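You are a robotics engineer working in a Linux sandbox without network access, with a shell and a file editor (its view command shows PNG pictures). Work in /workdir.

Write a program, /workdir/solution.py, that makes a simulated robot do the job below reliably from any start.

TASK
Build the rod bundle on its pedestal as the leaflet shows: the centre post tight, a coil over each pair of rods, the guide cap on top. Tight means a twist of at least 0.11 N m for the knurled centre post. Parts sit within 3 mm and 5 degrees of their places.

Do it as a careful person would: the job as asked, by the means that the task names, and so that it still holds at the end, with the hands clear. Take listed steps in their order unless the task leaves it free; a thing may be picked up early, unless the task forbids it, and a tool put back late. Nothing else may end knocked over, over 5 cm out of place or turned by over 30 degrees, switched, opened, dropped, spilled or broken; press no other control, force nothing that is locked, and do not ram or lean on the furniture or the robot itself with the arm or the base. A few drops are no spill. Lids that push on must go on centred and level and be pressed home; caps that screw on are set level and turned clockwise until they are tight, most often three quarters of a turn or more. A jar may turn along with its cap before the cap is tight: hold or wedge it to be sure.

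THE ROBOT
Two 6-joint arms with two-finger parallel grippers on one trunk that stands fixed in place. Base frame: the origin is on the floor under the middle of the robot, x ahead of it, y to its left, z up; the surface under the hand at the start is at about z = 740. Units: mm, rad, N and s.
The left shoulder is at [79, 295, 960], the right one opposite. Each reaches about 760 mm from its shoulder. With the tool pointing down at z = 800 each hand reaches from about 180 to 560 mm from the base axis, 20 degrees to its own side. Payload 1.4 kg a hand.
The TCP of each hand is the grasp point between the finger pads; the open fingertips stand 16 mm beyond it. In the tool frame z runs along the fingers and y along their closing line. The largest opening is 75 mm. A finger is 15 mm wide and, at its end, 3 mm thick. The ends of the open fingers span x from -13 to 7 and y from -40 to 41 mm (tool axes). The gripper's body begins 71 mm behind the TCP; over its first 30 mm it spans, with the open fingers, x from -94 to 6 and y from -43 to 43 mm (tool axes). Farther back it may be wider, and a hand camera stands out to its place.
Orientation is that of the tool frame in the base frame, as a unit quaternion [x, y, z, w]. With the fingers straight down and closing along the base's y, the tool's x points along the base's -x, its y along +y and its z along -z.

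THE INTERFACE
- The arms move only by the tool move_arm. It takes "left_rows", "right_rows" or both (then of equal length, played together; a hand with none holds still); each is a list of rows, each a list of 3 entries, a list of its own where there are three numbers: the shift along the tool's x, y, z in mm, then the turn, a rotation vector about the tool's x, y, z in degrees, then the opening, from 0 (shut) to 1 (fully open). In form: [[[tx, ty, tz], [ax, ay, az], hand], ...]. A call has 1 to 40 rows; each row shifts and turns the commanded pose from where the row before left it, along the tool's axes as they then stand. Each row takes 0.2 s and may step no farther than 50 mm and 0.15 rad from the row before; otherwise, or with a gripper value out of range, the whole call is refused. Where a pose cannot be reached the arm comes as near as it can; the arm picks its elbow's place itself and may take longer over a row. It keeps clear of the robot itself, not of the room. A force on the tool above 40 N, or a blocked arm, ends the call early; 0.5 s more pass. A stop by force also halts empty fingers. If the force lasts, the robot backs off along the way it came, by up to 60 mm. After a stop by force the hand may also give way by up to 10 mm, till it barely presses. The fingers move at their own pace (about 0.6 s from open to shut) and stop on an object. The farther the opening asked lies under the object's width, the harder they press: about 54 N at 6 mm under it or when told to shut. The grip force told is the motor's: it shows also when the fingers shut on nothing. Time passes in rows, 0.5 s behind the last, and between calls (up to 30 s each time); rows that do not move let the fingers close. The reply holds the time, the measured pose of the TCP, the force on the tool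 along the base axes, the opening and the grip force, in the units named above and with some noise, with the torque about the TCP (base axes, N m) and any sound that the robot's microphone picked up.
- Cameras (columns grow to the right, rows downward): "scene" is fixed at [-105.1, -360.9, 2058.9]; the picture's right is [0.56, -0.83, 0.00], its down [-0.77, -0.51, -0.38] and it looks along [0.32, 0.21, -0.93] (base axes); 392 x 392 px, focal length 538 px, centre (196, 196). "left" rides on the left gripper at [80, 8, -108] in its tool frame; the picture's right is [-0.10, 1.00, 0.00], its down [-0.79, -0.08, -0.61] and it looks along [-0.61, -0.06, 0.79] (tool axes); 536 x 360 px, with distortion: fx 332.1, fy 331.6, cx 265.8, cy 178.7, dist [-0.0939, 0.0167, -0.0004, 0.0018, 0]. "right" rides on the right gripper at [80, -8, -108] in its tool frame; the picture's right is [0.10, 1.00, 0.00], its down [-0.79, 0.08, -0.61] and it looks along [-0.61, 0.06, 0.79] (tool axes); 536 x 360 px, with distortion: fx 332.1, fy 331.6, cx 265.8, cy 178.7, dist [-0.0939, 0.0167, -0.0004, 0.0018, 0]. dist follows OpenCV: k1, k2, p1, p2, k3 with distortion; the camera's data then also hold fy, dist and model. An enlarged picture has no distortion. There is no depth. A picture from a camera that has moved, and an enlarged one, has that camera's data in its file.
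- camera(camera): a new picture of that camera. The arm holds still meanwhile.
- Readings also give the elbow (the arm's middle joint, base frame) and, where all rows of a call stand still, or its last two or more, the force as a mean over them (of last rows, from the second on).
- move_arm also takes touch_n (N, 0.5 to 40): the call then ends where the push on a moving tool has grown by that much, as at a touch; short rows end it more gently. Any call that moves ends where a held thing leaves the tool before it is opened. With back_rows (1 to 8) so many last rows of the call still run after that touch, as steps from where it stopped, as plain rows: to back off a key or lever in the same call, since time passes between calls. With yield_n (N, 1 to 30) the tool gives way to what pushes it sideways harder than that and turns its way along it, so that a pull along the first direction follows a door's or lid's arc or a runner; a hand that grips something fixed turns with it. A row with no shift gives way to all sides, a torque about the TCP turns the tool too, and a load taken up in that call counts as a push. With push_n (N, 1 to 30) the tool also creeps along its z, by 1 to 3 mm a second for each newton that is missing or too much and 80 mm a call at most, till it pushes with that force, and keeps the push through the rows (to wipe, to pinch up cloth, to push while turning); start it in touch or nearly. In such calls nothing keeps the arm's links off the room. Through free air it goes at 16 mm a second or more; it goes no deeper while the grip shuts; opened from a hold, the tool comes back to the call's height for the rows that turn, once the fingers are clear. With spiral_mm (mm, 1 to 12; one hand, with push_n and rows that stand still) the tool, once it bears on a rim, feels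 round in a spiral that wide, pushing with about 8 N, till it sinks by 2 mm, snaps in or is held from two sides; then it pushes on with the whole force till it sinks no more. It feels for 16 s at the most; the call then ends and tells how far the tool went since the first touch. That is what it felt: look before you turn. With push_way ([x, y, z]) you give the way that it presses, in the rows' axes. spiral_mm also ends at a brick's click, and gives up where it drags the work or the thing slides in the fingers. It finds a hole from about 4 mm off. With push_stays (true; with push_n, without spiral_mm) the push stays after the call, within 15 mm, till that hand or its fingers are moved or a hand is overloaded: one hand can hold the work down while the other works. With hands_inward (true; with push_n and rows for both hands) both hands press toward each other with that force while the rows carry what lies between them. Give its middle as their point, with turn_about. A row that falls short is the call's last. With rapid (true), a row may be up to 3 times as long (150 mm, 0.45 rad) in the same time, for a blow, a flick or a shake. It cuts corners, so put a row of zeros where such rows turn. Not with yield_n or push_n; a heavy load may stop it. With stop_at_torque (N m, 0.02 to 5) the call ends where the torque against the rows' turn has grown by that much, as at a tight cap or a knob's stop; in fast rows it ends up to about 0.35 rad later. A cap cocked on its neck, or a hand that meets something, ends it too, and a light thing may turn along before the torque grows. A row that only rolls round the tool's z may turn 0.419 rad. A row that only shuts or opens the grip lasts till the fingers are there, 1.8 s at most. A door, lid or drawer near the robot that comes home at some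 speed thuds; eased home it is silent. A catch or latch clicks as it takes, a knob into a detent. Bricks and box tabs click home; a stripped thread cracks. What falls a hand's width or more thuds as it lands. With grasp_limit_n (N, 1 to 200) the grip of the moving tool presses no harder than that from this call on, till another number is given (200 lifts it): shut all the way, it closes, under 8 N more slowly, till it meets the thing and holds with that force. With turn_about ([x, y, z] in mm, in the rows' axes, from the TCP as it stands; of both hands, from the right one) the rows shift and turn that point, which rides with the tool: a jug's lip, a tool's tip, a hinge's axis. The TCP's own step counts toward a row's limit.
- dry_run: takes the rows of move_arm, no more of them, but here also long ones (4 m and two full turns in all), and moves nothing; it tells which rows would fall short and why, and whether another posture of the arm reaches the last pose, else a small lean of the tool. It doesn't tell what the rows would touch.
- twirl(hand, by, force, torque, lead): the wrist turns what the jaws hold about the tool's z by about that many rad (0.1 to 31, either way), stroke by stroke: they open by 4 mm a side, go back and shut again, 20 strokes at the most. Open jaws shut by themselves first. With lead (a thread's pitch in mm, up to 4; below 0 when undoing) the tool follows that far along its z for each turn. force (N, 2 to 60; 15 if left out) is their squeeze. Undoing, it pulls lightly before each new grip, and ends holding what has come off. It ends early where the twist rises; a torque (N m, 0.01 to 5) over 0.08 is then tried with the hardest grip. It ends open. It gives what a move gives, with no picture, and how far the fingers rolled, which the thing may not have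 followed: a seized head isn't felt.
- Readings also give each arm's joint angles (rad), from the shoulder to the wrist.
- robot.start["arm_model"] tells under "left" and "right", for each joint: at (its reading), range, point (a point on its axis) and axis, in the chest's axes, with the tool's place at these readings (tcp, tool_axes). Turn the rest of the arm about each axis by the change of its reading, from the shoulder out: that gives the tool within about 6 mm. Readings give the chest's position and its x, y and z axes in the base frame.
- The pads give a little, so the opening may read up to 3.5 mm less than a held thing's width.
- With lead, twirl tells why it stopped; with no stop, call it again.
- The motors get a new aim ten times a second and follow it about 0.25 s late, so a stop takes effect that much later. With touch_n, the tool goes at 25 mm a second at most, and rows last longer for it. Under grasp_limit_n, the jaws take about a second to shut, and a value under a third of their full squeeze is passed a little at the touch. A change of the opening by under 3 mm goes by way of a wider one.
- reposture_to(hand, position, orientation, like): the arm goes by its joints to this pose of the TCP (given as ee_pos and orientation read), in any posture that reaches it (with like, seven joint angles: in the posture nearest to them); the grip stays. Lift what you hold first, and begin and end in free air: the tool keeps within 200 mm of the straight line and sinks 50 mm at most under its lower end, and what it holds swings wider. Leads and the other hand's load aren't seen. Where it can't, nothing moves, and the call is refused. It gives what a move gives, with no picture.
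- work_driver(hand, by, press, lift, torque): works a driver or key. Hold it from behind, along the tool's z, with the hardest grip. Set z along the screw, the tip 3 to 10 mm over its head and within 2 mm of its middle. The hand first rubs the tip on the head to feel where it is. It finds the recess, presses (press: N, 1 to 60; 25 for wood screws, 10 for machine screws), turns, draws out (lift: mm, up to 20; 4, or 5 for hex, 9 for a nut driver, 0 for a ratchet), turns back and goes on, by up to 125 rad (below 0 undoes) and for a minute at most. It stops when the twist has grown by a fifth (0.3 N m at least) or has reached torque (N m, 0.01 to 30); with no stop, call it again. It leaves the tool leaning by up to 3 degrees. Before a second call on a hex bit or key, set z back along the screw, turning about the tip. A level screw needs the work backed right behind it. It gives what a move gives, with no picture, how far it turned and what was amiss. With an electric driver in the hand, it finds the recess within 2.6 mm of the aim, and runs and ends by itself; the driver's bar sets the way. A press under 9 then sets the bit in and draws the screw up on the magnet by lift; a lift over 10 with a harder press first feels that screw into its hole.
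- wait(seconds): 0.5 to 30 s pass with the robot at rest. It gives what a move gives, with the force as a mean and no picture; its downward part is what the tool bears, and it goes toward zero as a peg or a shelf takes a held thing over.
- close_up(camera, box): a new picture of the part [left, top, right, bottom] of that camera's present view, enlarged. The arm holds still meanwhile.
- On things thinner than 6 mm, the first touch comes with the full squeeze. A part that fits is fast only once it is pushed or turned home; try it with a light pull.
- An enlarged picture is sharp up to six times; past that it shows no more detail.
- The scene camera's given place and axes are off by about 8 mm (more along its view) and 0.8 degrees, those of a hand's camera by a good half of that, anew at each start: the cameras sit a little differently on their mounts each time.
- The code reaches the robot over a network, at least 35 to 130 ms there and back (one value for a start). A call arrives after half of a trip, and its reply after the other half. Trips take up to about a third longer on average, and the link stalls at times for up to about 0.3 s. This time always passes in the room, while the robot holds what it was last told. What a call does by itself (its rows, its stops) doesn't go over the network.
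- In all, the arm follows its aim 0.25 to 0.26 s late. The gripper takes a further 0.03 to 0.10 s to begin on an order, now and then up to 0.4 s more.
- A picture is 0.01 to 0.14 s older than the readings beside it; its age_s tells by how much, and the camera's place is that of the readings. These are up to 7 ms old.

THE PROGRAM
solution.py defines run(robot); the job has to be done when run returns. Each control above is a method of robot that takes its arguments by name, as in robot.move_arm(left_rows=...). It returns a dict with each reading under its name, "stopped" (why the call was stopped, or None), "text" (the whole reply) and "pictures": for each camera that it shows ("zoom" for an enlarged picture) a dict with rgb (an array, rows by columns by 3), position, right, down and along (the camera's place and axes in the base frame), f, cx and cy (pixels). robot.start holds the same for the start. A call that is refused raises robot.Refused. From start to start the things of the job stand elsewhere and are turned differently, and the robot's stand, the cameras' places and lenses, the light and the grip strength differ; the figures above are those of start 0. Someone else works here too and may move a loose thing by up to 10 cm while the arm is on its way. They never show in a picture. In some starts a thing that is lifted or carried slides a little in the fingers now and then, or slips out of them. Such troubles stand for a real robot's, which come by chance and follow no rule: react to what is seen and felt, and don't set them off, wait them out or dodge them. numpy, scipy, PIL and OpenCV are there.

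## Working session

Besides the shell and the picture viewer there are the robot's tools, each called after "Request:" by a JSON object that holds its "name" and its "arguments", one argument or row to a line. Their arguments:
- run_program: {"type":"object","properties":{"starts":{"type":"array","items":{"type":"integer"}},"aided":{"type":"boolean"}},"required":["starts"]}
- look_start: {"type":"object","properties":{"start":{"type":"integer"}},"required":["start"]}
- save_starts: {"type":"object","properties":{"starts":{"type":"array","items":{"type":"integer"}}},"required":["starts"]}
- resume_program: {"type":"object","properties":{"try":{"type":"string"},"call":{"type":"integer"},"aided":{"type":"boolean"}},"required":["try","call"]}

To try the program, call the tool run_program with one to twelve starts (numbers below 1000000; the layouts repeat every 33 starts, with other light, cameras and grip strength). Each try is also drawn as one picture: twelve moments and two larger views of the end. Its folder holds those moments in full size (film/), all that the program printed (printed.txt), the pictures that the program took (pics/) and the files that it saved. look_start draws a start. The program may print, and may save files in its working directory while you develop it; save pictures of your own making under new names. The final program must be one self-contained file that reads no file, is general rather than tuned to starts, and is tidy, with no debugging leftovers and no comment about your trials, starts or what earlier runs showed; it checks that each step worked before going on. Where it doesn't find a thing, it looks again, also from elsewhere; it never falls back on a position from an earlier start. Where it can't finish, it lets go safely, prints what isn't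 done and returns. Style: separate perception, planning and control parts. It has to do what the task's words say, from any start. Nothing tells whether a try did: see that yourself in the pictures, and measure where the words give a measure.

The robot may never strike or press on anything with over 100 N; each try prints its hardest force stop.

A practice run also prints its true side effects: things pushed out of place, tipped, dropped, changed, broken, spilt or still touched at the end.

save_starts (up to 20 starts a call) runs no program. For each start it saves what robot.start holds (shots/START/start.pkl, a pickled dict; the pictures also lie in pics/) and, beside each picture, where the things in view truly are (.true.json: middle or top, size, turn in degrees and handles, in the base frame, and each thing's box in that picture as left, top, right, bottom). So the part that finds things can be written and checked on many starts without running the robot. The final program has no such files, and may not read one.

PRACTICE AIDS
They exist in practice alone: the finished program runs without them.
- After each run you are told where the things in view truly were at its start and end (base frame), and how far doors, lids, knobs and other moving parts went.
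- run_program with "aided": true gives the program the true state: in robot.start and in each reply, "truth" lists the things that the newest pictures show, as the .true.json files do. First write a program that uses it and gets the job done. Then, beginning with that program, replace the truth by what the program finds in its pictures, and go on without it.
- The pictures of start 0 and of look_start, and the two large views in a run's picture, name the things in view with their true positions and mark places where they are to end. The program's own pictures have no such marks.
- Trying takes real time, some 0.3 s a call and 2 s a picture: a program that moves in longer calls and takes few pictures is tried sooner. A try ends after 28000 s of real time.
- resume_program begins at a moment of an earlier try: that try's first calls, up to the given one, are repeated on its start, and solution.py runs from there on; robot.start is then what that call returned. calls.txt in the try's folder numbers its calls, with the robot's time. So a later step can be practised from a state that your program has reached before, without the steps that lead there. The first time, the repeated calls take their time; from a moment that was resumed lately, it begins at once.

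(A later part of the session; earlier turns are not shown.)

```bash
cd /workdir && sed -n 331,600p src/f_planning.py; cat src/g_control.py
```

```text
    ray = point + unit(cameras[:, :3, 3] - point)[:, None] * np.arange(20, 130, 6)[:, None]
    gaps = scene.gap_to_things(np.concatenate([ray, 0 * ray[..., :1]], -1), [part])
    upward = -seen[:, 1] / seen[:, 2]
    return np.interp(upward, (0.25, 0.45, 0.5, 0.56, 0.8), (0, 1, 2, 7, 9)) + 0.4 * np.clip(6 - gaps, 0, 8)


def seating_costs(scene, arm, seat, frames, width):
    """Costs for each way to hold a part, each like turn of its seat, and each drop."""
    tools = (seat.pose @ seat.shape.alike @ frames[:, None]).reshape(-1, 4, 4)
    costs = np.stack([working_costs(scene, arm, tools, np.array([drop, seat.clear_height(drop)]), width + RELEASE)
                      + (drop / 30) ** 2 for drop in seat.drops], -1)
    good = np.isfinite(costs).any(1)
    mouth = apply(seat.pose, seat.shape.foot + UP * seat.entry)
    lever = distance(apply(tools[good], [-np.array(Kinematics.TCP)])[:, 0, :2], mouth[:2])
    costs[good] += (sight_costs(scene, arm, rise(seat.entry) @ tools[good], mouth) + (lever / 60) ** 2)[:, None]
    return costs.reshape(len(frames), len(seat.shape.alike), -1)


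def all_grasps(arms, shape):
    return [Grasp(grip.cost, arm, frame, grip.width, Gripper.FULL)
            for arm in arms for grip in shape.grips for frame in grip.frames()]


def batches(grasps):
    """Grasps in groups of the same arm and width, each with its frames."""
    for arm, width in {(grasp.arm, grasp.width): None for grasp in grasps}:
        batch = [grasp for grasp in grasps if grasp.arm is arm and grasp.width == width]
        yield arm, width, batch, np.array([grasp.frame for grasp in batch])


def that_take(scene, grasps, part):
    """Those of the grasps that can take a part as it lies, with the cost of that added."""
    found = []
    for arm, width, batch, frames in batches(grasps):
        openings = np.minimum(width + np.array([24, 16, 10]), Gripper.FULL)
        costs = np.array([working_costs(scene, arm, part.pose @ frames, np.array([0, 20, LIFT]), opening, part)
                          + 12 / (opening - width) for opening in openings])
        found += [replace(grasp, cost=grasp.cost + cost.min(), opening=openings[np.argmin(cost)])
                  for grasp, cost in zip(batch, costs.T) if np.isfinite(cost.min())]
    return found


def that_seat(scene, grasps, seat):
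    """Those of the grasps that can bring a part to a seat, with the cost of that added."""
    found = []
    for arm, width, batch, frames in batches(grasps):
        costs = seating_costs(scene, arm, seat, frames, width).min((1, 2))
        found += [replace(grasp, cost=grasp.cost + cost) for grasp, cost in zip(batch, costs) if np.isfinite(cost)]
    return found


def cheapest(grasps):
    return min(grasps, key=lambda grasp: grasp.cost, default=Grasp(np.inf, None, None, 0, 0))


def plan_seating(scene, arm, seat):
    """The held part, described in that like turn which suits the seat best; the drop; and their cost."""
    costs = seating_costs(scene, arm, seat, inverse(arm.held.pose)[None], arm.width)[0]
    best, drop = np.unravel_index(np.argmin(costs), costs.shape)
    alike = seat.shape.alike[best]
    both = np.kron(np.eye(2), alike[:3, :3])
    held = replace(arm.held, pose=arm.held.pose @ inverse(alike), cov=both @ arm.held.cov @ both.T)
    return held, seat.drops[drop], costs.min()


def free_spots(scene, shape, near):
    """Bare places on the table with room for a part, the nearest to a point first."""
    spots = scene.spots[scene.spots[:, 3] > shape.size / 2 + 12, :3]
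    spots = spots[scene.gap_to_things(np.c_[spots, 0 * spots[:, 0] + shape.size / 2][:, None]) > 20]
    chosen = []
    for spot in spots[np.argsort(distance(spots, near))]:
        if len(chosen) < 14 and all(distance(spot, other) > 55 for other in chosen):
            chosen.append(spot)
    return chosen


def resting_seats(scene, shape, near):
    """Where a part may be set down upright, to be taken anew."""
    if shape is ROD:
        return [Seat(ROD, rack, shift(place - UP * RACK.DEPTH), RACK.DEPTH) for rack in scene.loose(RACK)
                for place in RACK.PLACES
                if all(distance(rod.pose[:3, 3], apply(rack.pose, place)) > 25 for rod in scene.loose(ROD))]
    return [Seat(shape, None, shift(spot - shape.foot) @ turned) for spot in free_spots(scene, shape, near)
            for turned in resting(range(0, 180, 30) if shape is COIL else (0,))]


def plan_laying_down(scene, arm):
    """A pose of the tool at which the held part, however it sits in the fingers, just touches a bare spot."""
    yaw, pitch = grid(range(-150, 181, 30), range(-40, 81, 10))
    hands, spots = hand_down(yaw * DEG, pitch * DEG), free_spots(scene, arm.held.shape, arm.tool[:3, 3])[:6]
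    if not spots:
        raise Setback("there is no bare spot on the table")
    parts = apply(hands, np.vstack(arm.held.pieces()))
    tools = np.array([shift(spot - np.c_[parts.mean(1)[:, :2], parts[..., 2].min(1)]) @ hands for spot in spots])
    costs = working_costs(scene, arm, tools.reshape(-1, 4, 4), np.array([0, LIFT]), arm.width + RELEASE)
    costs += np.tile(parts.mean(1)[:, 2] - parts[..., 2].min(1), len(spots))
    if not np.isfinite(costs.min()):
        raise Setback(f"the {arm.held.shape.name} can't be laid down")
    return tools.reshape(-1, 4, 4)[np.argmin(costs)]


def plan_delivery(scene, grasps, onward, seat):
    """The best of the grasps for a seat, and the seat to go to with it: that one or a resting place.

    Onward are all the grasps that could bring a part to the seat."""
    best = cheapest(that_seat(scene, grasps, seat)), seat
    least = cheapest(onward).cost
    if best[0].cost > cheapest(grasps).cost + least + RELAY + 5:
        onward = [grasp for grasp in onward if grasp.cost < least + 4]
        rests = [(cheapest(that_take(scene, onward, Thing(seat.shape, rest.pose))).cost + RELAY, rest)
                 for rest in resting_seats(scene, seat.shape, seat.pose[:3, 3] * (0.8, 0.5, 1))]
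        for cost, rest in sorted(rests, key=lambda entry: entry[0]):
            if cost + cheapest(grasps).cost + 2 < best[0].cost:
                first = cheapest(that_seat(scene, grasps, rest))
                if first.cost + cost < best[0].cost:
                    best = replace(first, cost=first.cost + cost), rest
    return best


def plan_fetch(scene, arms, parts, seat):
    """Which of the parts to take for a seat, and how.  The last resort is a grasp to move a part to a better spot."""
    grasps = all_grasps(arms, seat.shape)
    onward = that_seat(scene, grasps, seat)
    options = [(cheapest(that_take(scene, onward, part)), part) for part in parts]
    for part in parts:
        if min(grasp.cost for grasp, _ in options) > cheapest(onward).cost + RELAY + 8:
            possible = that_take(scene, grasps, part)
            options.append((plan_delivery(scene, possible, onward, seat)[0], part))
            options.append((replace(cheapest(possible), cost=cheapest(possible).cost + 100), part))
    return min(options, key=lambda option: option[0].cost)


@dataclass
class Push:
    cost: float
    arm: "Arm"
    touch: np.ndarray  # the pose of the tool where the fingers meet the part
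    way: np.ndarray
    length: float

    def pose(self, along):
        return shift(along * self.way) @ self.touch


def plan_push(scene, arms, part, point, way, length):
    """The best way for shut fingers to push a part so far, along a level line through a point of it."""
    yaw, pitch, lean = grid(np.arange(0, 360, 20), np.arange(-45, 76, 15), np.arange(-45, 46, 15))
    hands = shift(point) @ hand_down(yaw * DEG, pitch * DEG) @ turn("x", lean * DEG) @ shift(-TIP)
    pushes = [Push(np.inf, None, None, way, length)]
    for arm in arms:
        tools = shift(-way * (part.shape.size + 20)) @ hands[arm.kinematics.margin(arm.kinematics.joints(hands)) > 0]
        fingers = arm.gripper.spheres(0.0)
        fingers = fingers[fingers[:, 2] > -15]
        for _ in range(12 if len(tools) else 0):
            centres = apply(tools, fingers[:, :3])
            gaps = part.distance(centres) - fingers[:, 3]
            tools = shift(np.outer(gaps.min(1), way)) @ tools
        if len(tools):
            contacts = centres[np.arange(len(tools)), gaps.argmin(1)]
            costs = (np.linalg.norm(np.cross(contacts - point, way), axis=1) / 2.5) ** 2 + 10 * abs(gaps.min(1))
            costs += working_costs(scene, arm, shift(-RUN_UP * way) @ tools, np.array([0, 20, LIFT]), 0.0, part)
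            costs += sight_costs(scene, arm, rise(20.0) @ shift(-RUN_UP * way) @ tools, part.middle, part)
            for along in np.linspace(0, length, 2 + int(length / 20))[1:]:
                good = np.flatnonzero(costs < 60)
                q = arm.kinematics.joints(shift(along * way) @ tools[good])
                free = scene.gap_to_things(hand_spheres(arm, q, 0.0), [part]) > 1
                costs[good] += np.where(free & (arm.kinematics.margin(q) > 0.05), 0, 60)
            if costs.min() < 60:
                pushes.append(Push(costs.min(), arm, tools[np.argmin(costs)], way, length))
    return min(pushes, key=lambda push: push.cost)


def plan_correction(scene, arms, seat, extra):
    """The push that a coil or the cap needs to sit well, if any.  A coil can't be pushed outward."""
    (farthest, most), part, offset = seat.shape.limits, seat.part, seat.offset
    if seat.shape is COIL:
        if abs(seat.skew) > most:
            end = apply(part.pose, (COIL.OUTER, -np.sign(seat.skew) * PAIR_HALF, 11 - COIL.HALF))
            return plan_push(scene, arms, part, end, -seat.pose[:3, 0], 22 * abs(seat.skew) + extra)
        point, back = apply(part.pose, (3, 0, 11 - COIL.HALF)), -np.maximum(offset, (0, -np.inf, 0))
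    else:
        point, back = apply(part.pose, -UP * CAP.DISC / 2), -offset
    if np.linalg.norm(offset) > farthest and np.linalg.norm(back) > 1:
        return plan_push(scene, arms, part, point, seat.pose[:3, :3] @ unit(back), np.linalg.norm(back) + extra)
    return None


def plan_freeing(scene, arms, part):
    """A push that takes a part away from what hems it in."""
    spheres, options = part.shape.spheres(part.pose), []
    for way in circle(1, (0, 0, 0), 12):
        gaps = scene.gap_to_things(carried(shift(np.outer(np.arange(0, 61, 4), way)), spheres + (0, 0, 3, 0)), [part])
        reach = min(distance(part.middle + 60 * way, arm.kinematics.base) for arm in arms)
        if gaps.min() > min(gaps[0], 0) - 2.5:
            options.append((3 * (gaps[0] - gaps.min()) - gaps[-1] + max(reach - 480, 0) / 5, way))
    pushes = [Push(np.inf, None, None, None, 0.0)]
    for cost, way in sorted(options, key=lambda option: option[0])[:6]:
        point = np.r_[part.middle[:2], max(part.middle[2], TABLE_Z + 6)]
        push = plan_push(scene, arms, part, point, way, 60.0)
        pushes.append(replace(push, cost=push.cost + cost))
    return min(pushes, key=lambda push: push.cost)


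def side_view(scene, arm, point, unlike=(), slant=0.7, ranges=(190, 240, 320)):
    """Joint angles for a look at a point, from other sides than the given ways of looking."""
    q, ways = viewpoints(scene, arm, point, ranges)
    if not len(q):
        raise Setback("no place to look from")
    eyes = (arm.kinematics.tool(q) @ arm.mount)[:, :3, 3]
    costs = (sum(8 * np.maximum(0.7 - angle_between(ways, way), 0) for way in unlike) + distance(eyes, point) / 80
             + 4 * abs(angle_between(ways, -UP) - slant) + 0.5 * distance(q, arm.joints) + arm.reluctance(q))
    return q[np.argmin(costs)]


def plan_look(scene, arms, parts, point, unlike):
    """The arm and the joint angles that show most of some fitted parts and of what they stand on."""
    options = [(np.inf, None, None)]
    for rank, arm in enumerate(arms):
        view, (q, _) = arm.reseat(arm.first_view, arm.joints), viewpoints(scene, arm, point, (190, 240, 300))
        for joints in spread_out(q, 40):
            view.camera = arm.kinematics.tool(joints) @ arm.mount
            counts = np.array([len(visible_edges(view.among([other for other in scene.things if other is not thing]),
                                                 thing.shape, thing.pose)) for thing in parts + scene.bases])
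            gain = np.sqrt(counts[:len(parts)].clip(0, 80)).mean() + min(counts[len(parts):].sum(), 150) / 35
            cost = (rank + 0.4 * distance(joints, arm.joints) + distance(view.eye, point) / 100 + arm.reluctance(joints)
                    + sum(6 * max(0.5 - angle_between(point - view.eye, way), 0) for way in unlike))
            options.append((cost - gain, arm, joints))
    _, arm, joints = min(options, key=lambda option: option[0])
    if arm is None:
        raise Setback("no place to look from")
    return arm, joints


def plan_stroke(scene, arms, post):
    """The longest clockwise turn that a hand can give the post: the arm, and its tool's poses in order."""
    strokes = []
    for arm in arms:
        for pitch in range(0, 41, 10):
            tools = post.pose @ replace(POST.grips[0], spins=range(360, -360, -STROKE_STEP), pitches=(pitch,)).frames()
            good = working_costs(scene, arm, tools, np.array([0, LIFT]), POST.LOOSE, post) < 7
            ends = np.flatnonzero(np.diff(np.r_[0, good, 0]))
            strokes += [(b - a - pitch / 5, arm, tools[a:b]) for a, b in zip(ends[::2], ends[1::2]) if b - a > 5]
    if not strokes:
        raise Setback("no hand can turn the post")
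    return max(strokes, key=lambda stroke: stroke[0])[1:]


# =====================================================================================
# Control
# =====================================================================================
class Stopped(Setback):
    """The robot ended a move early."""


class Arm:
    """One arm with its hand and camera.  Poses are the true ones, as far as the calibration knows them."""

    FRICTION = np.array([0.15, 0.45, 0.2, 0.25, 0.2, 0.15]) * DEG  # how far each motor trails its command
    BACKLASH = np.array([0.15, 0.03, 0.0, 0.02, 0.06, 0.07]) * DEG  # how far each link trails its motor
    STIFFNESS = np.array([80, 80, 80, 10, 10, 10]) * 1000.0         # N mm per rad

    def __init__(self, robot, side):
        self.robot, self.side = robot, side
        self.kinematics = Kinematics(side)
        self.motors, self.slack, self.lead, self.brace = None, np.zeros(6), np.zeros(6), np.zeros(6)
        self.read(robot.start)
        self.wanted = self.goal = self.joints
        self.shunned = []  # postures in which the present step has had a setback
        self.first_view = View(robot.start["pictures"][side], None)
        self.given_mount = inverse(self.kinematics.ideal_tool(self.motors)) @ camera_pose(robot.start["pictures"][side])
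        self.mount = self.given_mount
        self.gripper = Gripper(self.mount[:3, 3])
        self.opening = self.width
        self.palette = self.held = None
        self.gripped = 0.0  # the opening at which the held thing was taken
        self.bearing = 0.0  # the weight that hangs in the hand

    # ---- readings
    def read(self, reply):
        angles = np.delete(reply[self.side + "_joint angles"], 2)
        self.read_motors(pose(self.kinematics.ideal_tool(angles)[:3, :3], reply[self.side + "_ee_pos"]))
        self.width = reply[self.side + "_grip_width"]
        self.force = np.array(reply[self.side + "_wrist_force"])
        self.moment = np.array(reply[self.side + "_moment"])

    def read_motors(self, reading):
        motors = self.kinematics.ideal_joints(reading)
        if self.motors is not None:
            self.slack = np.clip(self.slack + self.motors - motors, -self.BACKLASH, self.BACKLASH)
        self.motors = motors

    @property
    def joints(self):
        return self.motors + self.slack

    @property
    def tool(self):
        return self.kinematics.tool(self.joints)

    @property
    def load(self):
        """The held thing in the world's frame."""
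        return replace(self.held, pose=self.tool @ self.held.pose)

    @property
    def holds(self):
        """Whether the fingers still have what they took."""
        return self.held is not None and self.width > 0.6 * self.gripped

    def reluctance(self, q):
        """The cost of going back to where things went wrong."""
        return sum(6 * np.exp(-(distance(q, old) / 0.35) ** 2) for old in self.shunned)

    def raised(self, swing, yaw=0.0, pitch=15 * DEG, radius=260.0, height=290.0):
        """Joint angles for the hand high over the table; swing and yaw count toward the other arm."""
        kinematics = self.kinematics
        place = kinematics.base * (1, 1, 0) + (radius, 0, TABLE_Z + height)
        q = kinematics.ideal_joints(shift(place) @ hand_down(kinematics.sign * yaw, pitch))
        return q + np.eye(6)[0] * swing

    # ---- pictures
    def look(self, point=None, mm=None):
        """A picture of the whole view, or of so many mm around a point, with the hand masked out."""
        focal, size = self.first_view.focal, np.array(self.first_view.hidden.shape[::-1])
        box = np.r_[0, 0, size]
        if point is not None:
            local = apply(inverse(self.tool @ self.mount), point)
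            flat = local[:2] / max(local[2], 1)
            centre = flat * (1 - 0.08 * min(flat @ flat, 1)) * focal + self.first_view.centre
            half = np.clip(mm * focal / max(local[2], 1) / size[1], 1 / 6, 1) * size / 2
            centre = np.clip(centre, half, size - half)
            box = np.r_[centre - half, centre + half]
        picture = self.robot.close_up(camera=self.side, box=[int(round(b)) for b in box])["pictures"]["zoom"]
        self.read_motors(camera_pose(picture) @ inverse(self.given_mount))
        return self.reseat(View(picture, None), self.joints)

    def reseat(self, view, joints):
        """A view of this hand's camera, placed by the present calibration."""
        view, tool = copy(view), self.kinematics.tool(joints)
        view.camera, view.hidden = tool @ self.mount, 0 * view.hidden
        return view.without([apply(tool, piece) for piece in self.gripper.pieces(self.width)])

    # ---- moves
    def anchor(self):
        """Takes up what the arm is off its aim, so that the next move is reckoned from where it is."""
        self.wanted = self.joints

    def send(self, rows, may_stop=False, **options):
        for first in range(0, len(rows), 40):
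            try:
                reply = self.robot.move_arm(**{self.side + "_rows": rows[first:first + 40]}, **options)
            except self.robot.Refused as refusal:
                raise Setback(f"a move was refused: {refusal}")
            self.read(reply)
            if reply["stopped"] or "short by" in reply["text"]:
                self.wanted, self.lead = self.joints, np.zeros(6)
                if may_stop:
                    return reply
                raise Stopped(reply["stopped"] or "a pose was out of reach")
        return reply

    def sag(self, q):
        """How far the soft joints give under the weight in the hand."""
        if not self.bearing:
            return np.zeros(6)
        heights = apply(self.kinematics.ideal_tool(q + 1e-4 * np.eye(7, 6)), [self.held.middle])[:, 0, 2]
        return self.bearing * (heights[:6] - heights[6]) / 1e-4 / self.STIFFNESS

    def rows(self, path, rest=0, pace=1):
        """Rows for a path of joint angles.  Each joint is led by what friction, backlash and load hold it back."""
        commands = [self.wanted + self.lead + self.brace]
        for q in path:
            most = self.FRICTION + self.BACKLASH
            self.lead, self.wanted, self.brace = np.clip(self.lead + 2 * (q - self.wanted), -most, most), q, self.sag(q)
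            commands.extend(joint_line(self.kinematics, commands[-1], q + self.lead + self.brace, 48 * pace, 0.145 * pace))
        tools = self.kinematics.ideal_tool(np.array(commands + commands[-1:] * rest))
        return [[move[:3].tolist(), (move[3:] / DEG).tolist(), float(np.clip(self.opening / Gripper.FULL, 0, 1))]
                for move in untwist(inverse(tools[:-1]) @ tools[1:])]

    def follow(self, path, rest=0, **options):
        return self.send(self.rows(path, rest, 3 if options.get("rapid") else 1), **options)

    def travel(self, scene, goal, opening=None):
        """Goes to joint angles by a free route.  The fingers may take another opening once they have room."""
        self.goal = goal
        self.anchor()
        height = height_to_clear(scene, self, self.width if opening is None else opening)
        if height:
            self.straight(rise(height) @ self.tool)
            self.anchor()
        self.opening = self.opening if opening is None else opening
        path = [self.wanted]
        for leg in plan_route(scene, self, goal):
            for q in leg[::-1][::2][::-1]:
                path.extend(joint_line(self.kinematics, path[-1], q, 44 if self.held is None else 36, 0.14))
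            path.append(path[-1])
        self.follow(path[1:])

    def straight(self, goal, step=10.0, **options):
        """Moves the tool in a straight line from where it was last sent."""
        return self.follow(tool_line(self.kinematics, self.kinematics.tool(self.wanted), goal, step), **options)

    def settle(self, goal, tolerance=1.0, point=(0, 0, 0), tries=4):
        """Corrects until a point of the tool's frame is so near its place at the goal; gives what is left."""
        for attempt in range(tries + 1):
            miss = distance(apply(self.tool, point), apply(goal, point))
            if miss < tolerance or attempt == tries:
                return miss
            self.anchor()
            self.straight(goal, 4.0)

    def peck(self, aim):
        """Brings the held thing down from a little above a pose of the tool, and presses it down lightly."""
        depth, force = self.held.shape.peck
        start, above = self.kinematics.tool(self.wanted), rise(12.0) @ aim
        corners = [start, above, rise(-depth) @ aim]
        if start[2, 3] < above[2, 3] - 3:
            corners.insert(1, rise(above[2, 3] - start[2, 3]) @ start)
        self.bearing = self.held.shape.weight
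        rows = self.rows(np.vstack([tool_line(self.kinematics, a, b, 4.1 if b is corners[-1] else 8.1)
                                    for a, b in zip(corners, corners[1:])]))
        self.bearing -= force
        self.send(rows + self.rows([self.wanted]))

    def relax(self):
        """Stops pressing on, or bearing, what the hand touches."""
        self.bearing = 0.0
        self.follow([self.joints])

    def set_opening(self, opening, **options):
        self.opening = float(opening)
        self.follow([], rest=1, **options)
```

```bash
cd /workdir && sed -n 1,300p src/h_job.py
```

```text
# =====================================================================================
# The job
# =====================================================================================
class Unfinished(Exception):
    """A step failed for good."""


class Job:
    TIGHT = 0.25  # N m; well over the twist asked, as the reading includes the wrist's friction
    PECKS = 9
    PARK = {"left": -0.25, "right": -0.5}  # swing of each arm at rest
    TRIES = 7
    # Swing, yaw and pitch in degrees, radius and height of the poses from which a hand surveys its side.
    SURVEY = ((0, 50, 10, 300, 290), (30, 25, 20, 340, 260), (30, -75, 10, 260, 260), (0, -100, 0, 340, 260),
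              (0, -50, 10, 260, 260))

    def __init__(self, robot):
        self.arms = [Arm(robot, "left"), Arm(robot, "right")]
        self.scene = Scene()
        self.pedestal = None
        self.seats = {}  # the seats of each kind of part
        self.last_place = np.array([400.0, 0.0, TABLE_Z])
        self.ways = []  # the ways of looking that were tried for the present step
        self.sweeps = {arm: 0 for arm in self.arms}

    def park(self, arm):
        goal = arm.raised(self.PARK[arm.side])
        if abs(arm.joints - goal).max() > 0.1:
            arm.travel(self.scene, goal)

    def nearest(self, point):
        """The arms, the nearest to a point first."""
        return sorted(self.arms, key=lambda arm: distance(arm.kinematics.base, point))

    def take_over(self, arm):
        """Clears the way for one arm."""
        for other in self.arms:
            if other is not arm:
                self.park(other)

    # ---- getting to know the table
    def survey_poses(self, arm):
        """Joint angles high over one side of the table, a little different each time."""
        aside = (0, 14, -14, 28)[self.sweeps[arm] % 4]
        self.sweeps[arm] += 1
        return [arm.raised((swing + aside) * DEG, yaw * DEG, pitch * DEG, radius, height)
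                for swing, yaw, pitch, radius, height in self.SURVEY]

    def sweep(self, arm):
        """Wide pictures from high up, each with its joint angles."""
        self.take_over(arm)
        shots = []
        for joints in self.survey_poses(arm):
            arm.travel(self.scene, joints, Gripper.FULL)
            shots.append((arm.look(), arm.joints))
        return shots

    def find_fingers(self, arm, shots):
        """Corrects the place of the camera on the hand by where it sees the fingers."""
        steady = copy(shots[0][0])
        steady.image = np.mean([view.image for view, _ in shots], axis=0)
        steady.camera, steady.hidden = arm.mount, 0 * steady.hidden
        fingers = find_fingertips(steady, arm.width)
        note("fingers", fingers.score, fingers.pose[:3, 3])
        if fingers.score < 0.5:
            raise Setback(f"the {arm.side} camera doesn't show its fingers")
        arm.mount = inverse(fingers.pose) @ arm.mount

    def sight_pedestal(self, arm, view, joints, place, floors):
        seen = recognise(view, arm.palette.masks(view)["cream"], PEDESTAL, place, PEDESTAL.postures, floors, 2)
        if seen is None or seen.score < 0.7 or len(visible_edges(view, PEDESTAL, seen.pose)) < 110:
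            return []
        return [Sighting(arm.kinematics, joints, replace(seen, pose=arm.mount @ inverse(view.camera) @ seen.pose))]

    def wide_views(self, shots):
        views = [(arm, arm.reseat(view, joints)) for arm in shots for view, joints in shots[arm]]
        return [(view, arm.palette.masks(view)) for arm, view in views]

    def take_stock(self, shots):
        """Lists the things that the wide pictures of both arms show."""
        views = self.wide_views(shots)
        self.scene.bounds, self.scene.spots = table_bounds(views), bare_spots(views)
        self.scene.things = [self.pedestal, find_leaflet(views)]
        for shape in (RACK, COLLAR, POST, CAP, COIL):
            update_stock(self.scene, views, shape)
        for rack in self.scene.loose(RACK):
            self.scene.things += racked_rods(rack)

    def prepare(self):
        shots, sightings = {}, []
        for arm in self.arms:
            arm.set_opening(Gripper.FULL)
            shots[arm] = self.sweep(arm)
            arm.palette = Palette([view for view, _ in shots[arm]])
            self.find_fingers(arm, shots[arm])
            for view, joints in shots[arm]:
                view = arm.reseat(view, joints)
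                for place in blob_places(view, arm.palette.masks(view)["cream"], PEDESTAL):
                    sightings += self.sight_pedestal(arm, view, joints, place, TABLE_Z + np.arange(-45, 46, 15))
        if not sightings:
            raise Setback("the pedestal isn't seen")
        self.pedestal = calibrate(sightings)
        self.take_stock(shots)
        for arm in self.arms[::-1]:
            self.take_over(arm)
            centre = self.pedestal.pose[:3, 3]
            options, _ = viewpoints(self.scene, arm, centre, (230, 280, 330), gap=38)
            for q in spread_out(options, 7):
                arm.travel(self.scene, q)
                view = arm.look(centre, 230)
                sightings += self.sight_pedestal(arm, view, arm.joints, centre, TABLE_Z + np.arange(-15, 16, 15))
            self.pedestal = calibrate(sightings)
            note("calibrated", arm.side, len(sightings), self.pedestal)
            if sum(sighting.kinematics is arm.kinematics for sighting in sightings) < 4 or self.pedestal.score < 0.4:
                raise Setback(f"the {arm.side} camera's views of the pedestal don't agree")
        self.take_stock(shots)

    def lookouts(self):
        """Arms and joint angles to search from: around the place of the last work, then all over the table."""
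        arms = self.nearest(self.last_place)
        spot = np.r_[self.last_place[:2], TABLE_Z]
        for _ in range(3):
            yield arms[0], side_view(self.scene, arms[0], spot, self.ways, 0.3, (300, 380))
            self.ways.append(spot - (arms[0].tool @ arms[0].mount)[:3, 3])
        for arm in arms:
            for joints in self.survey_poses(arm):
                yield arm, joints

    def search(self, shape):
        """Looks over the table until all parts of a kind are known."""
        views = []
        for arm, joints in self.lookouts():
            self.take_over(arm)
            arm.travel(self.scene, joints, Gripper.FULL)
            view = arm.look()
            note("search", view)
            views = [(view, arm.palette.masks(view))] + views[:2]
            if shape is not ROD:
                update_stock(self.scene, views[:1], shape, upset=True)
            elif len(views) > 1:
                if self.scene.missing(RACK):
                    update_stock(self.scene, views[:1], RACK)
                update_rods(self.scene, views)
            if self.scene.missing(shape) <= 0:
                return

    # ---- close looks
    def among(self, view, target=None):
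        """A view with all that may hide a thing in it."""
        loads = [arm.load for arm in self.arms if arm.held is not None and arm.held is not target]
        return view.among([thing for thing in self.scene.things + loads if thing is not target])

    def see(self, view, thing, mm=1.5, degrees=1.0):
        """A known thing as a view shows it."""
        seen = refit(self.among(view, thing), thing, mm, degrees)
        note("see", self.among(view, thing), seen, (replace(thing),), untwist(inverse(thing.pose) @ seen.pose))
        return seen

    def aligned(self, view, *others):
        """A view with its camera put right by the pedestal, the collar and others, as far as it shows them."""
        view = copy(view)
        for base in [*self.scene.bases, *others]:
            seen = self.see(view, base, 1.5, 0.4)
            if seen.score > 0.6 and seen.found > 35:
                view.camera, view.exact = base.pose @ inverse(seen.pose) @ view.camera, True
        return view

    def close_look(self, arm, thing, unlike=()):
        """A view of a thing from a side that is new for this step, and its masks."""
        self.take_over(arm)
        arm.travel(self.scene, side_view(self.scene, arm, thing.middle, [*unlike, *self.ways]), Gripper.FULL)
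        view = self.scene.unhidden(arm.look(thing.middle, 60 + thing.shape.size), thing)
        self.ways.append(thing.middle - view.eye)
        return view, arm.palette.masks(view)

    def inspect(self, arm, part, unlike):
        """Finds out from close by how a part lies.  For a rod in the rack, the rack tells that."""
        subject = self.scene.holder(part)
        shape, rods = subject.shape, self.scene.rods_in(subject)
        view, masks = first = self.close_look(arm, subject, unlike)
        floors = (TABLE_Z + 8,) if rods else self.scene.floors(shape, subject.middle)
        seen = refit_nearby(view, subject, 1.5, 1.5)
        note("inspect", view, seen, (replace(subject),))
        for postures in (shape.postures, shape.upsets) if shape is not ROD else ():
            if seen.score < 0.88 and len(postures):
                seen = max(seen, recognise(view, masks[shape.colour], shape, subject.middle, postures, floors) or seen,
                           key=lambda fit: fit.score)
                note("inspect", view, seen)
        if seen.score < 0.85 and not rods and masks[shape.colour].any():
            views = [first, self.close_look(arm, seen if seen.score > 0.5 else subject)]
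            fits = [fit_in_all([view for view, _ in views], seen)]
            if fits[0].score < 0.85:
                fits.append(trace_rod(self.scene, views, views[1][0], views[1][0].project(apply(seen.pose, UP * ROD.BLUE)))
                            if shape is ROD else recognise_anyhow(views, shape, seen.middle) or fits[0])
            seen = max(fits, key=merit)
            note("inspect1", views[0][0], seen)
            note("inspect2", views[1][0], seen)
        if seen.score < 0.5:
            self.scene.forget(subject)
            raise Setback(f"the {shape.name} isn't where it was")
        subject.pose, subject.cov, subject.score, subject.inspected = seen.pose, seen.cov, seen.score, True
        for rod in rods:
            racked = min(racked_rods(subject), key=lambda other: distance(other.middle, rod.middle))
            rod.pose, rod.cov, rod.inspected = racked.pose, racked.cov, True

    def check_hold(self, arm, view):
        """Measures how the part sits in the hand."""
        if not arm.holds:
            raise Setback(f"the {arm.held.shape.name} slipped out of the fingers")
        before = arm.held
        arm.held = fit_held(self.among(view, arm.held), arm.palette.masks(view), arm.tool, arm.held)
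        note("held", self.among(view, arm.held), arm.load, (arm.tool, before), untwist(shift(-PAD) @ arm.held.pose @ inverse(before.pose) @ shift(PAD)))

    def confirm(self, view, seat):
        """Brings the pose of a part up to date, if the view shows it in its seat."""
        part = seat.part
        seen = refit(self.among(view, part), part, 0.2, 0.2)
        note("confirm", self.among(view, part), seen, untwist(inverse(seat.pose) @ seen.pose), float(np.sqrt(seen.cov[5, 5]) / DEG), view.exact)
        in_place = seen.tilt < 4 * DEG and abs(seat.height(seen)) < 2.5 and distance(seen.pose[:3, 3], seat.pose[:3, 3]) < 5
        if in_place and seen.score > 0.6 and seen.found > 20 and (view.exact or not part.shape.limits):
            part.pose, part.cov, part.score = seen.pose, seen.cov, seen.score

    def review(self, seats, arm=None):
        """Looks from several sides until it is known how each part sits; gives the seats where none is seen."""
        ways = []
        while len(ways) < 4 + len(seats) and not all(seat.measured for seat in seats):
            parts = [seat.part for seat in seats if not seat.measured]
            point = (np.mean([part.middle for part in parts], axis=0) + seats[0].base.middle) / 2
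            arms = sorted(self.nearest(point), key=lambda other: other is not arm)
            arm, joints = plan_look(self.scene, arms, parts, point, ways)
            self.take_over(arm)
            arm.travel(self.scene, joints)
            view = self.aligned(arm.look(point, 190))
            ways.append(point - view.eye)
            for seat in seats:
                self.confirm(view, seat)
        return [seat for seat in seats if not seat.part.score]

    # ---- taking a part
    def choose(self, seat):
        """The loose part that is best taken for a seat, seen from close by, and the way to take it."""
        shape, target = seat.shape, seat.pose[:3, 3]
        if self.scene.missing(shape) > 0:
            self.search(shape)
        parts = sorted(self.scene.loose(shape), key=lambda part: distance(part.middle, target * (0, 1, 1)))
        if not parts:
            raise Setback(f"no {shape.name} is to be seen")
        grasp, part = plan_fetch(self.scene, self.arms, parts[:2 if shape is ROD else 4], seat)
        self.last_place = part.middle
        if not part.inspected:
            eyes = [(rise(LIFT) @ part.pose @ grasp.frame @ grasp.arm.mount)[:3, 3]] if grasp.arm else []
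            self.inspect(grasp.arm or self.nearest(part.middle)[0], part, [part.middle - eye for eye in eyes])
            grasp, part = plan_fetch(self.scene, self.arms, [part], seat)
        if grasp.arm is None:
            self.push(plan_freeing(self.scene, self.arms, part), part)
            self.scene.things.remove(part)
            raise Setback(f"the {shape.name} had to be pushed clear")
        return grasp, part

    def push(self, push, part):
        """Pushes a part with shut fingers, aiming by a look from just above."""
        arm = push.arm
        if arm is None:
            raise Setback(f"the {part.shape.name} is out of the fingers' reach")
        self.take_over(arm)
        note("push", arm.side, push.cost, push.way, push.length, push.touch[:3, 2], push.touch[:3, 0])
        arm.travel(self.scene, arm.kinematics.joints(rise(LIFT) @ push.pose(-RUN_UP)), 0.0)
        arm.anchor()
        arm.straight(rise(20.0) @ push.pose(-RUN_UP), rest=2)
        view = arm.look(part.middle, 150)
        drift = view.camera @ inverse(self.aligned(view, part).camera)
        push = replace(push, touch=shift(apply(drift, part.middle) - part.middle) @ push.touch)
        arm.straight(push.pose(-RUN_UP), 6.0)
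        arm.settle(push.pose(-RUN_UP), 1.0, TIP, 2)
        arm.straight(push.pose(push.length), max(2.0, push.length / 8))
        arm.settle(push.pose(push.length), 1.2, TIP, 1)
        note("pushed", apply(arm.tool, TIP) - apply(push.pose(push.length), TIP), arm.force)
        arm.anchor()
        arm.straight(push.pose(push.length - RUN_UP - 2), 4.0)
        arm.straight(rise(LIFT) @ arm.tool)

    def take(self, grasp, part):
        arm, shape = grasp.arm, part.shape
        self.take_over(arm)
        note("grasp", grasp, part)
        arm.travel(self.scene, arm.kinematics.joints(rise(LIFT) @ part.pose @ grasp.frame), grasp.opening)
        view = self.among(arm.look(part.middle, 30 + shape.size), part)
        seen = refit_nearby(view, part, 1.5, 1.0)
        note("above", view, seen, (replace(part),), untwist(inverse(part.pose) @ seen.pose))
        if seen.score < 0.5:
            self.scene.forget(part)
            raise Setback(f"the {shape.name} isn't where it was")
        part.pose, part.cov, part.inspected = seen.pose, seen.cov, False
        goal = part.pose @ grasp.frame
        arm.anchor()
        arm.straight(rise(20.0) @ goal)
        arm.straight(goal, 6.0)
        miss = arm.settle(goal, 2.0, PAD, 2)
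```

```bash
cd /workdir && sed -n 301,600p src/h_job.py
```

```text
        arm.set_opening(0, grasp_limit_n=200)
        note("closed", miss, arm.width, untwist(inverse(goal) @ arm.tool))
        if abs(arm.width + 1 - grasp.width) > 3:
            arm.set_opening(grasp.opening)
            raise Setback(f"the fingers missed the {shape.name}")
        self.scene.things.remove(part)
        arm.held, arm.gripped = pinched(shape, inverse(arm.tool) @ part.pose, grasp.frame), arm.width
        arm.relax()
        arm.bearing = shape.weight
        arm.straight(rise(LIFT) @ arm.tool)

    # ---- fitting a part
    def line_up(self, arm, seat):
        """Looks at the held part and its seat.  Gives the seat as it is seen, and how far its mouth lies aside."""
        mouth = apply(seat.pose, seat.shape.foot + UP * seat.entry)
        points = np.vstack([*arm.load.pieces(), circle(40, mouth, 12), circle(40, mouth - 30 * UP, 12)])
        view = arm.look((points.min(0) + points.max(0)) / 2, 0.75 * distance(points.min(0), points.max(0)))
        self.check_hold(arm, view)
        base = seat.base and self.see(view, seat.base, 1.5, 0.5)
        seen = replace(seat, base=base) if base and base.score > 0.5 and base.found > 25 else seat
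        leans = []
        for rod in seat.rods:
            upright = seen.pose @ inverse(seat.pose) @ shift(rod.pose[:3, 3])
            fit = fit_edges(self.among(view, rod), Thing(ROD, upright, spread(upright, 0.7, (1.5, 1.5, 0.1))))
            note("tip", self.among(view, rod), fit, fit.top - apply(upright, UP * ROD.LENGTH))
            if fit.score > 0.5 and fit.found > 12:
                leans.append(fit.top - apply(upright, UP * ROD.LENGTH))
        return seen, np.mean(leans or [np.zeros(3)], axis=0) * (1, 1, 0)

    def enter(self, arm, seat):
        """Pecks with the held part until it sinks into its seat; a look at each miss corrects the aim.

        Gives the seat as it was last seen and the pose of the tool for it, or nothing."""
        before = arm.load
        seen, aside = self.line_up(arm, seat)
        aim = shift(aside) @ rise(seat.entry) @ seen.pose @ inverse(arm.held.pose)
        inside, lowest = max(seat.entry - 5, seat.entry / 2, 3), aim[2, 3] - 10
        arm.anchor()
        for peck in range(self.PECKS):
            if distance(arm.load.middle, before.middle) > 5 or angle_between(arm.load.pose[:3, 2], before.pose[:3, 2]) > 4 * DEG:
                break
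            arm.peck(aim)
            note("peck", arm.load.pose[:3, 3] - (rise(seat.entry) @ seen.pose)[:3, 3], arm.force)
            if inside < seen.height(arm.load) < inside + 2.5:
                arm.straight(rise(-9.0) @ aim)
                note("more", arm.load.pose[:3, 3] - (rise(seat.entry) @ seen.pose)[:3, 3], arm.force)
            if seen.height(arm.load) < inside:
                return seen, shift(-aside / 2) @ rise(-seat.entry) @ aim
            before = arm.load
            seen, aside = self.line_up(arm, seat)
            mouth, foot = apply(seen.pose, seat.shape.foot + UP * seat.entry) + aside, apply(arm.load.pose, seat.shape.foot)
            if foot[2] > mouth[2] + 2.5:
                aim = rise(max(-4.0, lowest - aim[2, 3])) @ aim
            elif seat.shape is ROD:
                sight = foot - (arm.tool @ arm.mount)[:3, 3]
                foot = foot + sight * (mouth[2] - foot[2]) / sight[2]
            stray = 1.1 * np.sqrt(max(peck - 1, 0)) * turn("z", 2.4 * peck)[:3, 0]
            yaw = untwist(inverse(arm.load.pose) @ seen.pose)[5]
            note("miss", foot - mouth, yaw / DEG)
            aim = shift((mouth - foot) * (1, 1, 0) + stray) @ turned_about(aim, turn("z", yaw), foot)
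        return None, None

    def sink(self, arm, seat, goal, drop):
        """Lowers a part that has entered its seat, down to where it is let go; tells whether it got there."""
        arm.bearing = seat.shape.weight if drop else arm.bearing
        start = max(seat.entry - 8, drop)
        for level in np.linspace(start, drop, int(np.ceil((start - drop) / 35)) + 1)[1:]:
            arm.straight(rise(level) @ goal, 7.0)
            note("sink", arm.load.pose[:3, 3] - seat.pose[:3, 3], level, arm.force)
            if seat.height(arm.load) > level + 9:
                return False
        if seat.shape is CAP:
            arm.bearing = CAP.weight
            arm.settle(rise(2.0) @ goal, 0.9, PAD, 3)
            arm.straight(rise(-2.5) @ arm.kinematics.tool(arm.wanted))
            note("centred", arm.load.pose[:3, 3] - seat.pose[:3, 3], arm.force)
        return True

    def place(self, arm, seat):
        """Puts the held part into a seat and lets it go."""
        for attempt in range(3):
            held, drop, cost = plan_seating(self.scene, arm, seat)
            if not np.isfinite(cost):
                raise Setback(f"the {seat.shape.name} can't be fitted as it is held")
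            arm.held = held
            note("place", seat.shape.name, seat.pose[:3, 3], drop, cost)
            arm.travel(self.scene, arm.kinematics.joints(rise(seat.entry + HOVER) @ seat.pose @ inverse(held.pose)))
            seen, goal = self.enter(arm, seat)
            if seen and self.sink(arm, seen, goal, drop):
                break
            arm.bearing = seat.shape.weight
            arm.straight(rise(max(seat.entry + HOVER - seat.height(arm.load), 0.0)) @ arm.kinematics.tool(arm.wanted))
        else:
            raise Setback(f"the {seat.shape.name} doesn't go in")
        arm.relax()
        arm.held = None
        arm.set_opening(arm.width + 1 + RELEASE)
        arm.anchor()
        self.presume(seat)
        arm.straight(rise(seat.clear_height(drop) - drop) @ arm.tool)

    def presume(self, seat):
        """Counts a part as being in a seat."""
        seat.part = Thing(seat.shape, seat.pose, spread(seat.pose, 1.0, 1.0), inspected=True,
                          fitted=seat in self.seats[seat.shape])
        self.scene.things.append(seat.part)

    def lay_down(self, arm):
        """Puts the held part on the table in whatever way it sits in the fingers."""
        goal = plan_laying_down(self.scene, arm)
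        arm.travel(self.scene, arm.kinematics.joints(rise(LIFT) @ goal))
        arm.anchor()
        arm.straight(goal, 6.0)
        self.last_place, arm.held, arm.bearing = arm.load.middle, None, 0.0
        arm.set_opening(arm.width + 1 + RELEASE)
        arm.straight(rise(LIFT) @ goal)

    def deliver(self, seat):
        """Brings a part to a seat, if need be by way of a resting place; gives the arm that put it there."""
        for _ in range(4):
            if not any(arm.held for arm in self.arms):
                self.take(*self.choose(seat))
            arm = next(arm for arm in self.arms if arm.held)
            hold = [Grasp(0.0, arm, inverse(arm.held.pose), arm.width, arm.width)]
            onward = that_seat(self.scene, all_grasps(self.arms, seat.shape), seat)
            way, goal = plan_delivery(self.scene, hold, onward, seat)
            if way.arm is None:
                self.lay_down(arm)
                continue
            self.place(arm, goal)
            if goal is seat:
                return arm
        raise Setback(f"the {seat.shape.name} can't be brought to its place")

    def verify(self, seat, arm=None):
        """Makes sure that a part sits in its seat, first from where the arm that has worked on it stands."""
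        seat.doubt()
        if arm and not seat.shape.limits:
            self.confirm(self.aligned(arm.look(seat.part.middle, 190)), seat)
        if self.review([seat], arm):
            self.scene.things.remove(seat.part)
            self.last_place, seat.part = seat.part.middle, None
            raise Setback(f"the {seat.shape.name} isn't in its place")

    def correct(self, seat):
        """Pushes a part that has come to rest askew or off the middle, until it sits well."""
        extra = 0.0
        for _ in range(4 if seat.shape.limits else 0):
            push, before = plan_correction(self.scene, self.arms, seat, extra), seat.part.pieces()[0]
            if push is None or push.arm is None:
                return
            self.push(push, seat.part)
            self.verify(seat, push.arm)
            extra = extra + 1.2 if distance(seat.part.pieces()[0], before).max() < 1 else 0.0

    def fit(self, seat):
        self.verify(seat, None if seat.part else self.deliver(seat))
        self.correct(seat)

    # ---- tightening the post
    def tighten(self, arm, post):
        """Turns the post by small steps with the hardest grip; tells whether the twist rose to TIGHT."""
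        arm.set_opening(0, grasp_limit_n=200)
        arm.relax()
        twists = [0.0]
        while len(twists) < 14 and np.mean(twists[-2:]) < self.TIGHT:
            turned = turned_about(arm.kinematics.tool(arm.wanted), turn("z", -3 * DEG), post.middle)
            arm.follow([arm.kinematics.joints(turned)], rest=2, may_stop=True)
            twists.append(arm.moment[2])
        note("tighten", np.array(twists) * 100)
        arm.relax()
        arm.set_opening(POST.LOOSE)
        return np.mean(twists[-2:]) >= self.TIGHT

    def screw_down(self, seat):
        """Turns the post, stroke by stroke, until it is tight; gives the arm that did it."""
        post = seat.part
        arm, tools = plan_stroke(self.scene, self.arms, post)
        note("stroke", arm.side, len(tools))
        self.take_over(arm)
        arm.travel(self.scene, arm.kinematics.joints(rise(LIFT) @ tools[0]), POST.LOOSE)
        arm.anchor()
        arm.straight(tools[0])
        start, turns, tight, stroke = seat.place[2, 3], 0.0, False, tools
        while turns < 7 and not tight:
            arm.settle(stroke[0], 2.0, PAD, 2)
            arm.set_opening(0, grasp_limit_n=20)
            if abs(arm.width + 1 - POST.grips[0].width) > 3:
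                arm.set_opening(POST.LOOSE)
                raise Setback("the fingers missed the post")
            reply = arm.follow(arm.kinematics.joints(rise(-3.0) @ stroke[2::2]), rest=2, rapid=True, stop_at_torque=0.08,
                               may_stop=True)
            reached = int(np.argmin(angle_between(tools[:, :3, 1], arm.tool[:3, 1])))
            turns += max(reached, 10) * STROKE_STEP / 360
            note("turn", turns, reply["stopped"] is not None, arm.width, arm.moment * 100)
            seat.place = rise(max(start - turns * POST.LEAD, COLLAR.HUB))
            post.pose, stroke = seat.pose, rise(seat.place[2, 3] - start) @ tools
            arm.relax()
            arm.set_opening(POST.LOOSE)
            arm.anchor()
            arm.follow(arm.kinematics.joints(stroke[:reached + 1:2][::-1]), rapid=True)
            if reply["stopped"] or start - turns * POST.LEAD < COLLAR.HUB - 0.4:
                arm.settle(stroke[0], 1.5, PAD, 2)
                tight = self.tighten(arm, post)
        arm.anchor()
        arm.straight(rise(LIFT) @ arm.tool)
        if not tight:
            raise Setback("the post doesn't get tight")
        seat.place = rise(COLLAR.HUB)
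        post.pose = seat.pose
        return arm

    def screw_on(self, seat):
        if seat.part is None:
            seat.place = rise(COLLAR.HUB + POST.THREAD)
        self.fit(seat)
        arm = self.screw_down(seat)
        self.verify(seat, arm)
        self.seats[COLLAR][0].doubt()
        self.review(self.seats[COLLAR], arm)

    # ---- setbacks
    def recover(self, seat):
        """Finds out whether the hands still hold what they took.  What slipped over its seat may be in it."""
        for arm in self.arms:
            arm.anchor()
            if arm.held is not None:
                arm.follow([], rest=2)
                if not arm.holds:
                    self.last_place, arm.held, arm.bearing = arm.load.middle, None, 0.0
                    if seat and distance(self.last_place[:2], seat.pose[:2, 3]) < 20:
                        self.presume(seat)

    def persist(self, step, *seats):
        """Does a step, for a seat if one is given, and tries it anew after a setback."""
        self.ways, reason = [], None
        for arm in self.arms:
            arm.shunned = []
        for _ in range(self.TRIES):
            try:
                if reason:
                    self.recover(*seats or [None])
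                return step(*seats)
            except (Setback, np.linalg.LinAlgError) as setback:
                reason = str(setback)
                print(f"Setback: {reason}")
                for arm in self.arms:
                    arm.shunned.append(arm.goal)
        raise Unfinished(reason)

    def leave(self):
        """Sets down what a hand still holds, and takes both hands away."""
        for arm in self.arms:
            if arm.holds:
                self.lay_down(arm)
        for arm in sorted(self.arms, key=lambda arm: abs(arm.tool[1, 3])):
            self.park(arm)

    # ---- the leaflet's steps
    def mount(self, shape):
        self.seats[shape] = plan_seats(self.scene, self.arms, shape)
        for seat in self.seats[shape]:
            self.persist(self.screw_on if shape is POST else self.fit, seat)

    def look_over(self):
        """Checks that the parts with a loose fit still sit well, now that all are on."""
        seats = self.seats[COIL] + self.seats[CAP]
        for seat in seats:
            seat.doubt()
        if self.review(seats):
            raise Unfinished("a part isn't seen in its place")
        for seat in seats:
            self.correct(seat)
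            note("final", seat.shape.name, seat.offset, seat.skew / DEG)
        if any(np.linalg.norm(seat.offset) > 3 or abs(seat.skew) > 5 * DEG for seat in seats):
            raise Unfinished("a part doesn't sit well")


def run(robot):
    job = Job(robot)
    steps = [("finding the parts", job.persist, job.prepare)]
    steps += [(f"fitting the {shape.name}" + "s" * (shape.count > 1), job.mount, shape)
              for shape in (COLLAR, POST, ROD, COIL, CAP)]
    steps += [("the last check", job.persist, job.look_over)]
    try:
        while steps:
            _, step, argument = steps[0]
            step(argument)
            steps.pop(0)
        print("The rod bundle is built.")
    except Exception as failure:
        print(f"Stopped: {failure}.  Not done: {', '.join(name for name, *_ in steps)}.")
    try:
        job.persist(job.leave)
    except Unfinished as failure:
        print(f"The hands could not be taken away: {failure}.")
```

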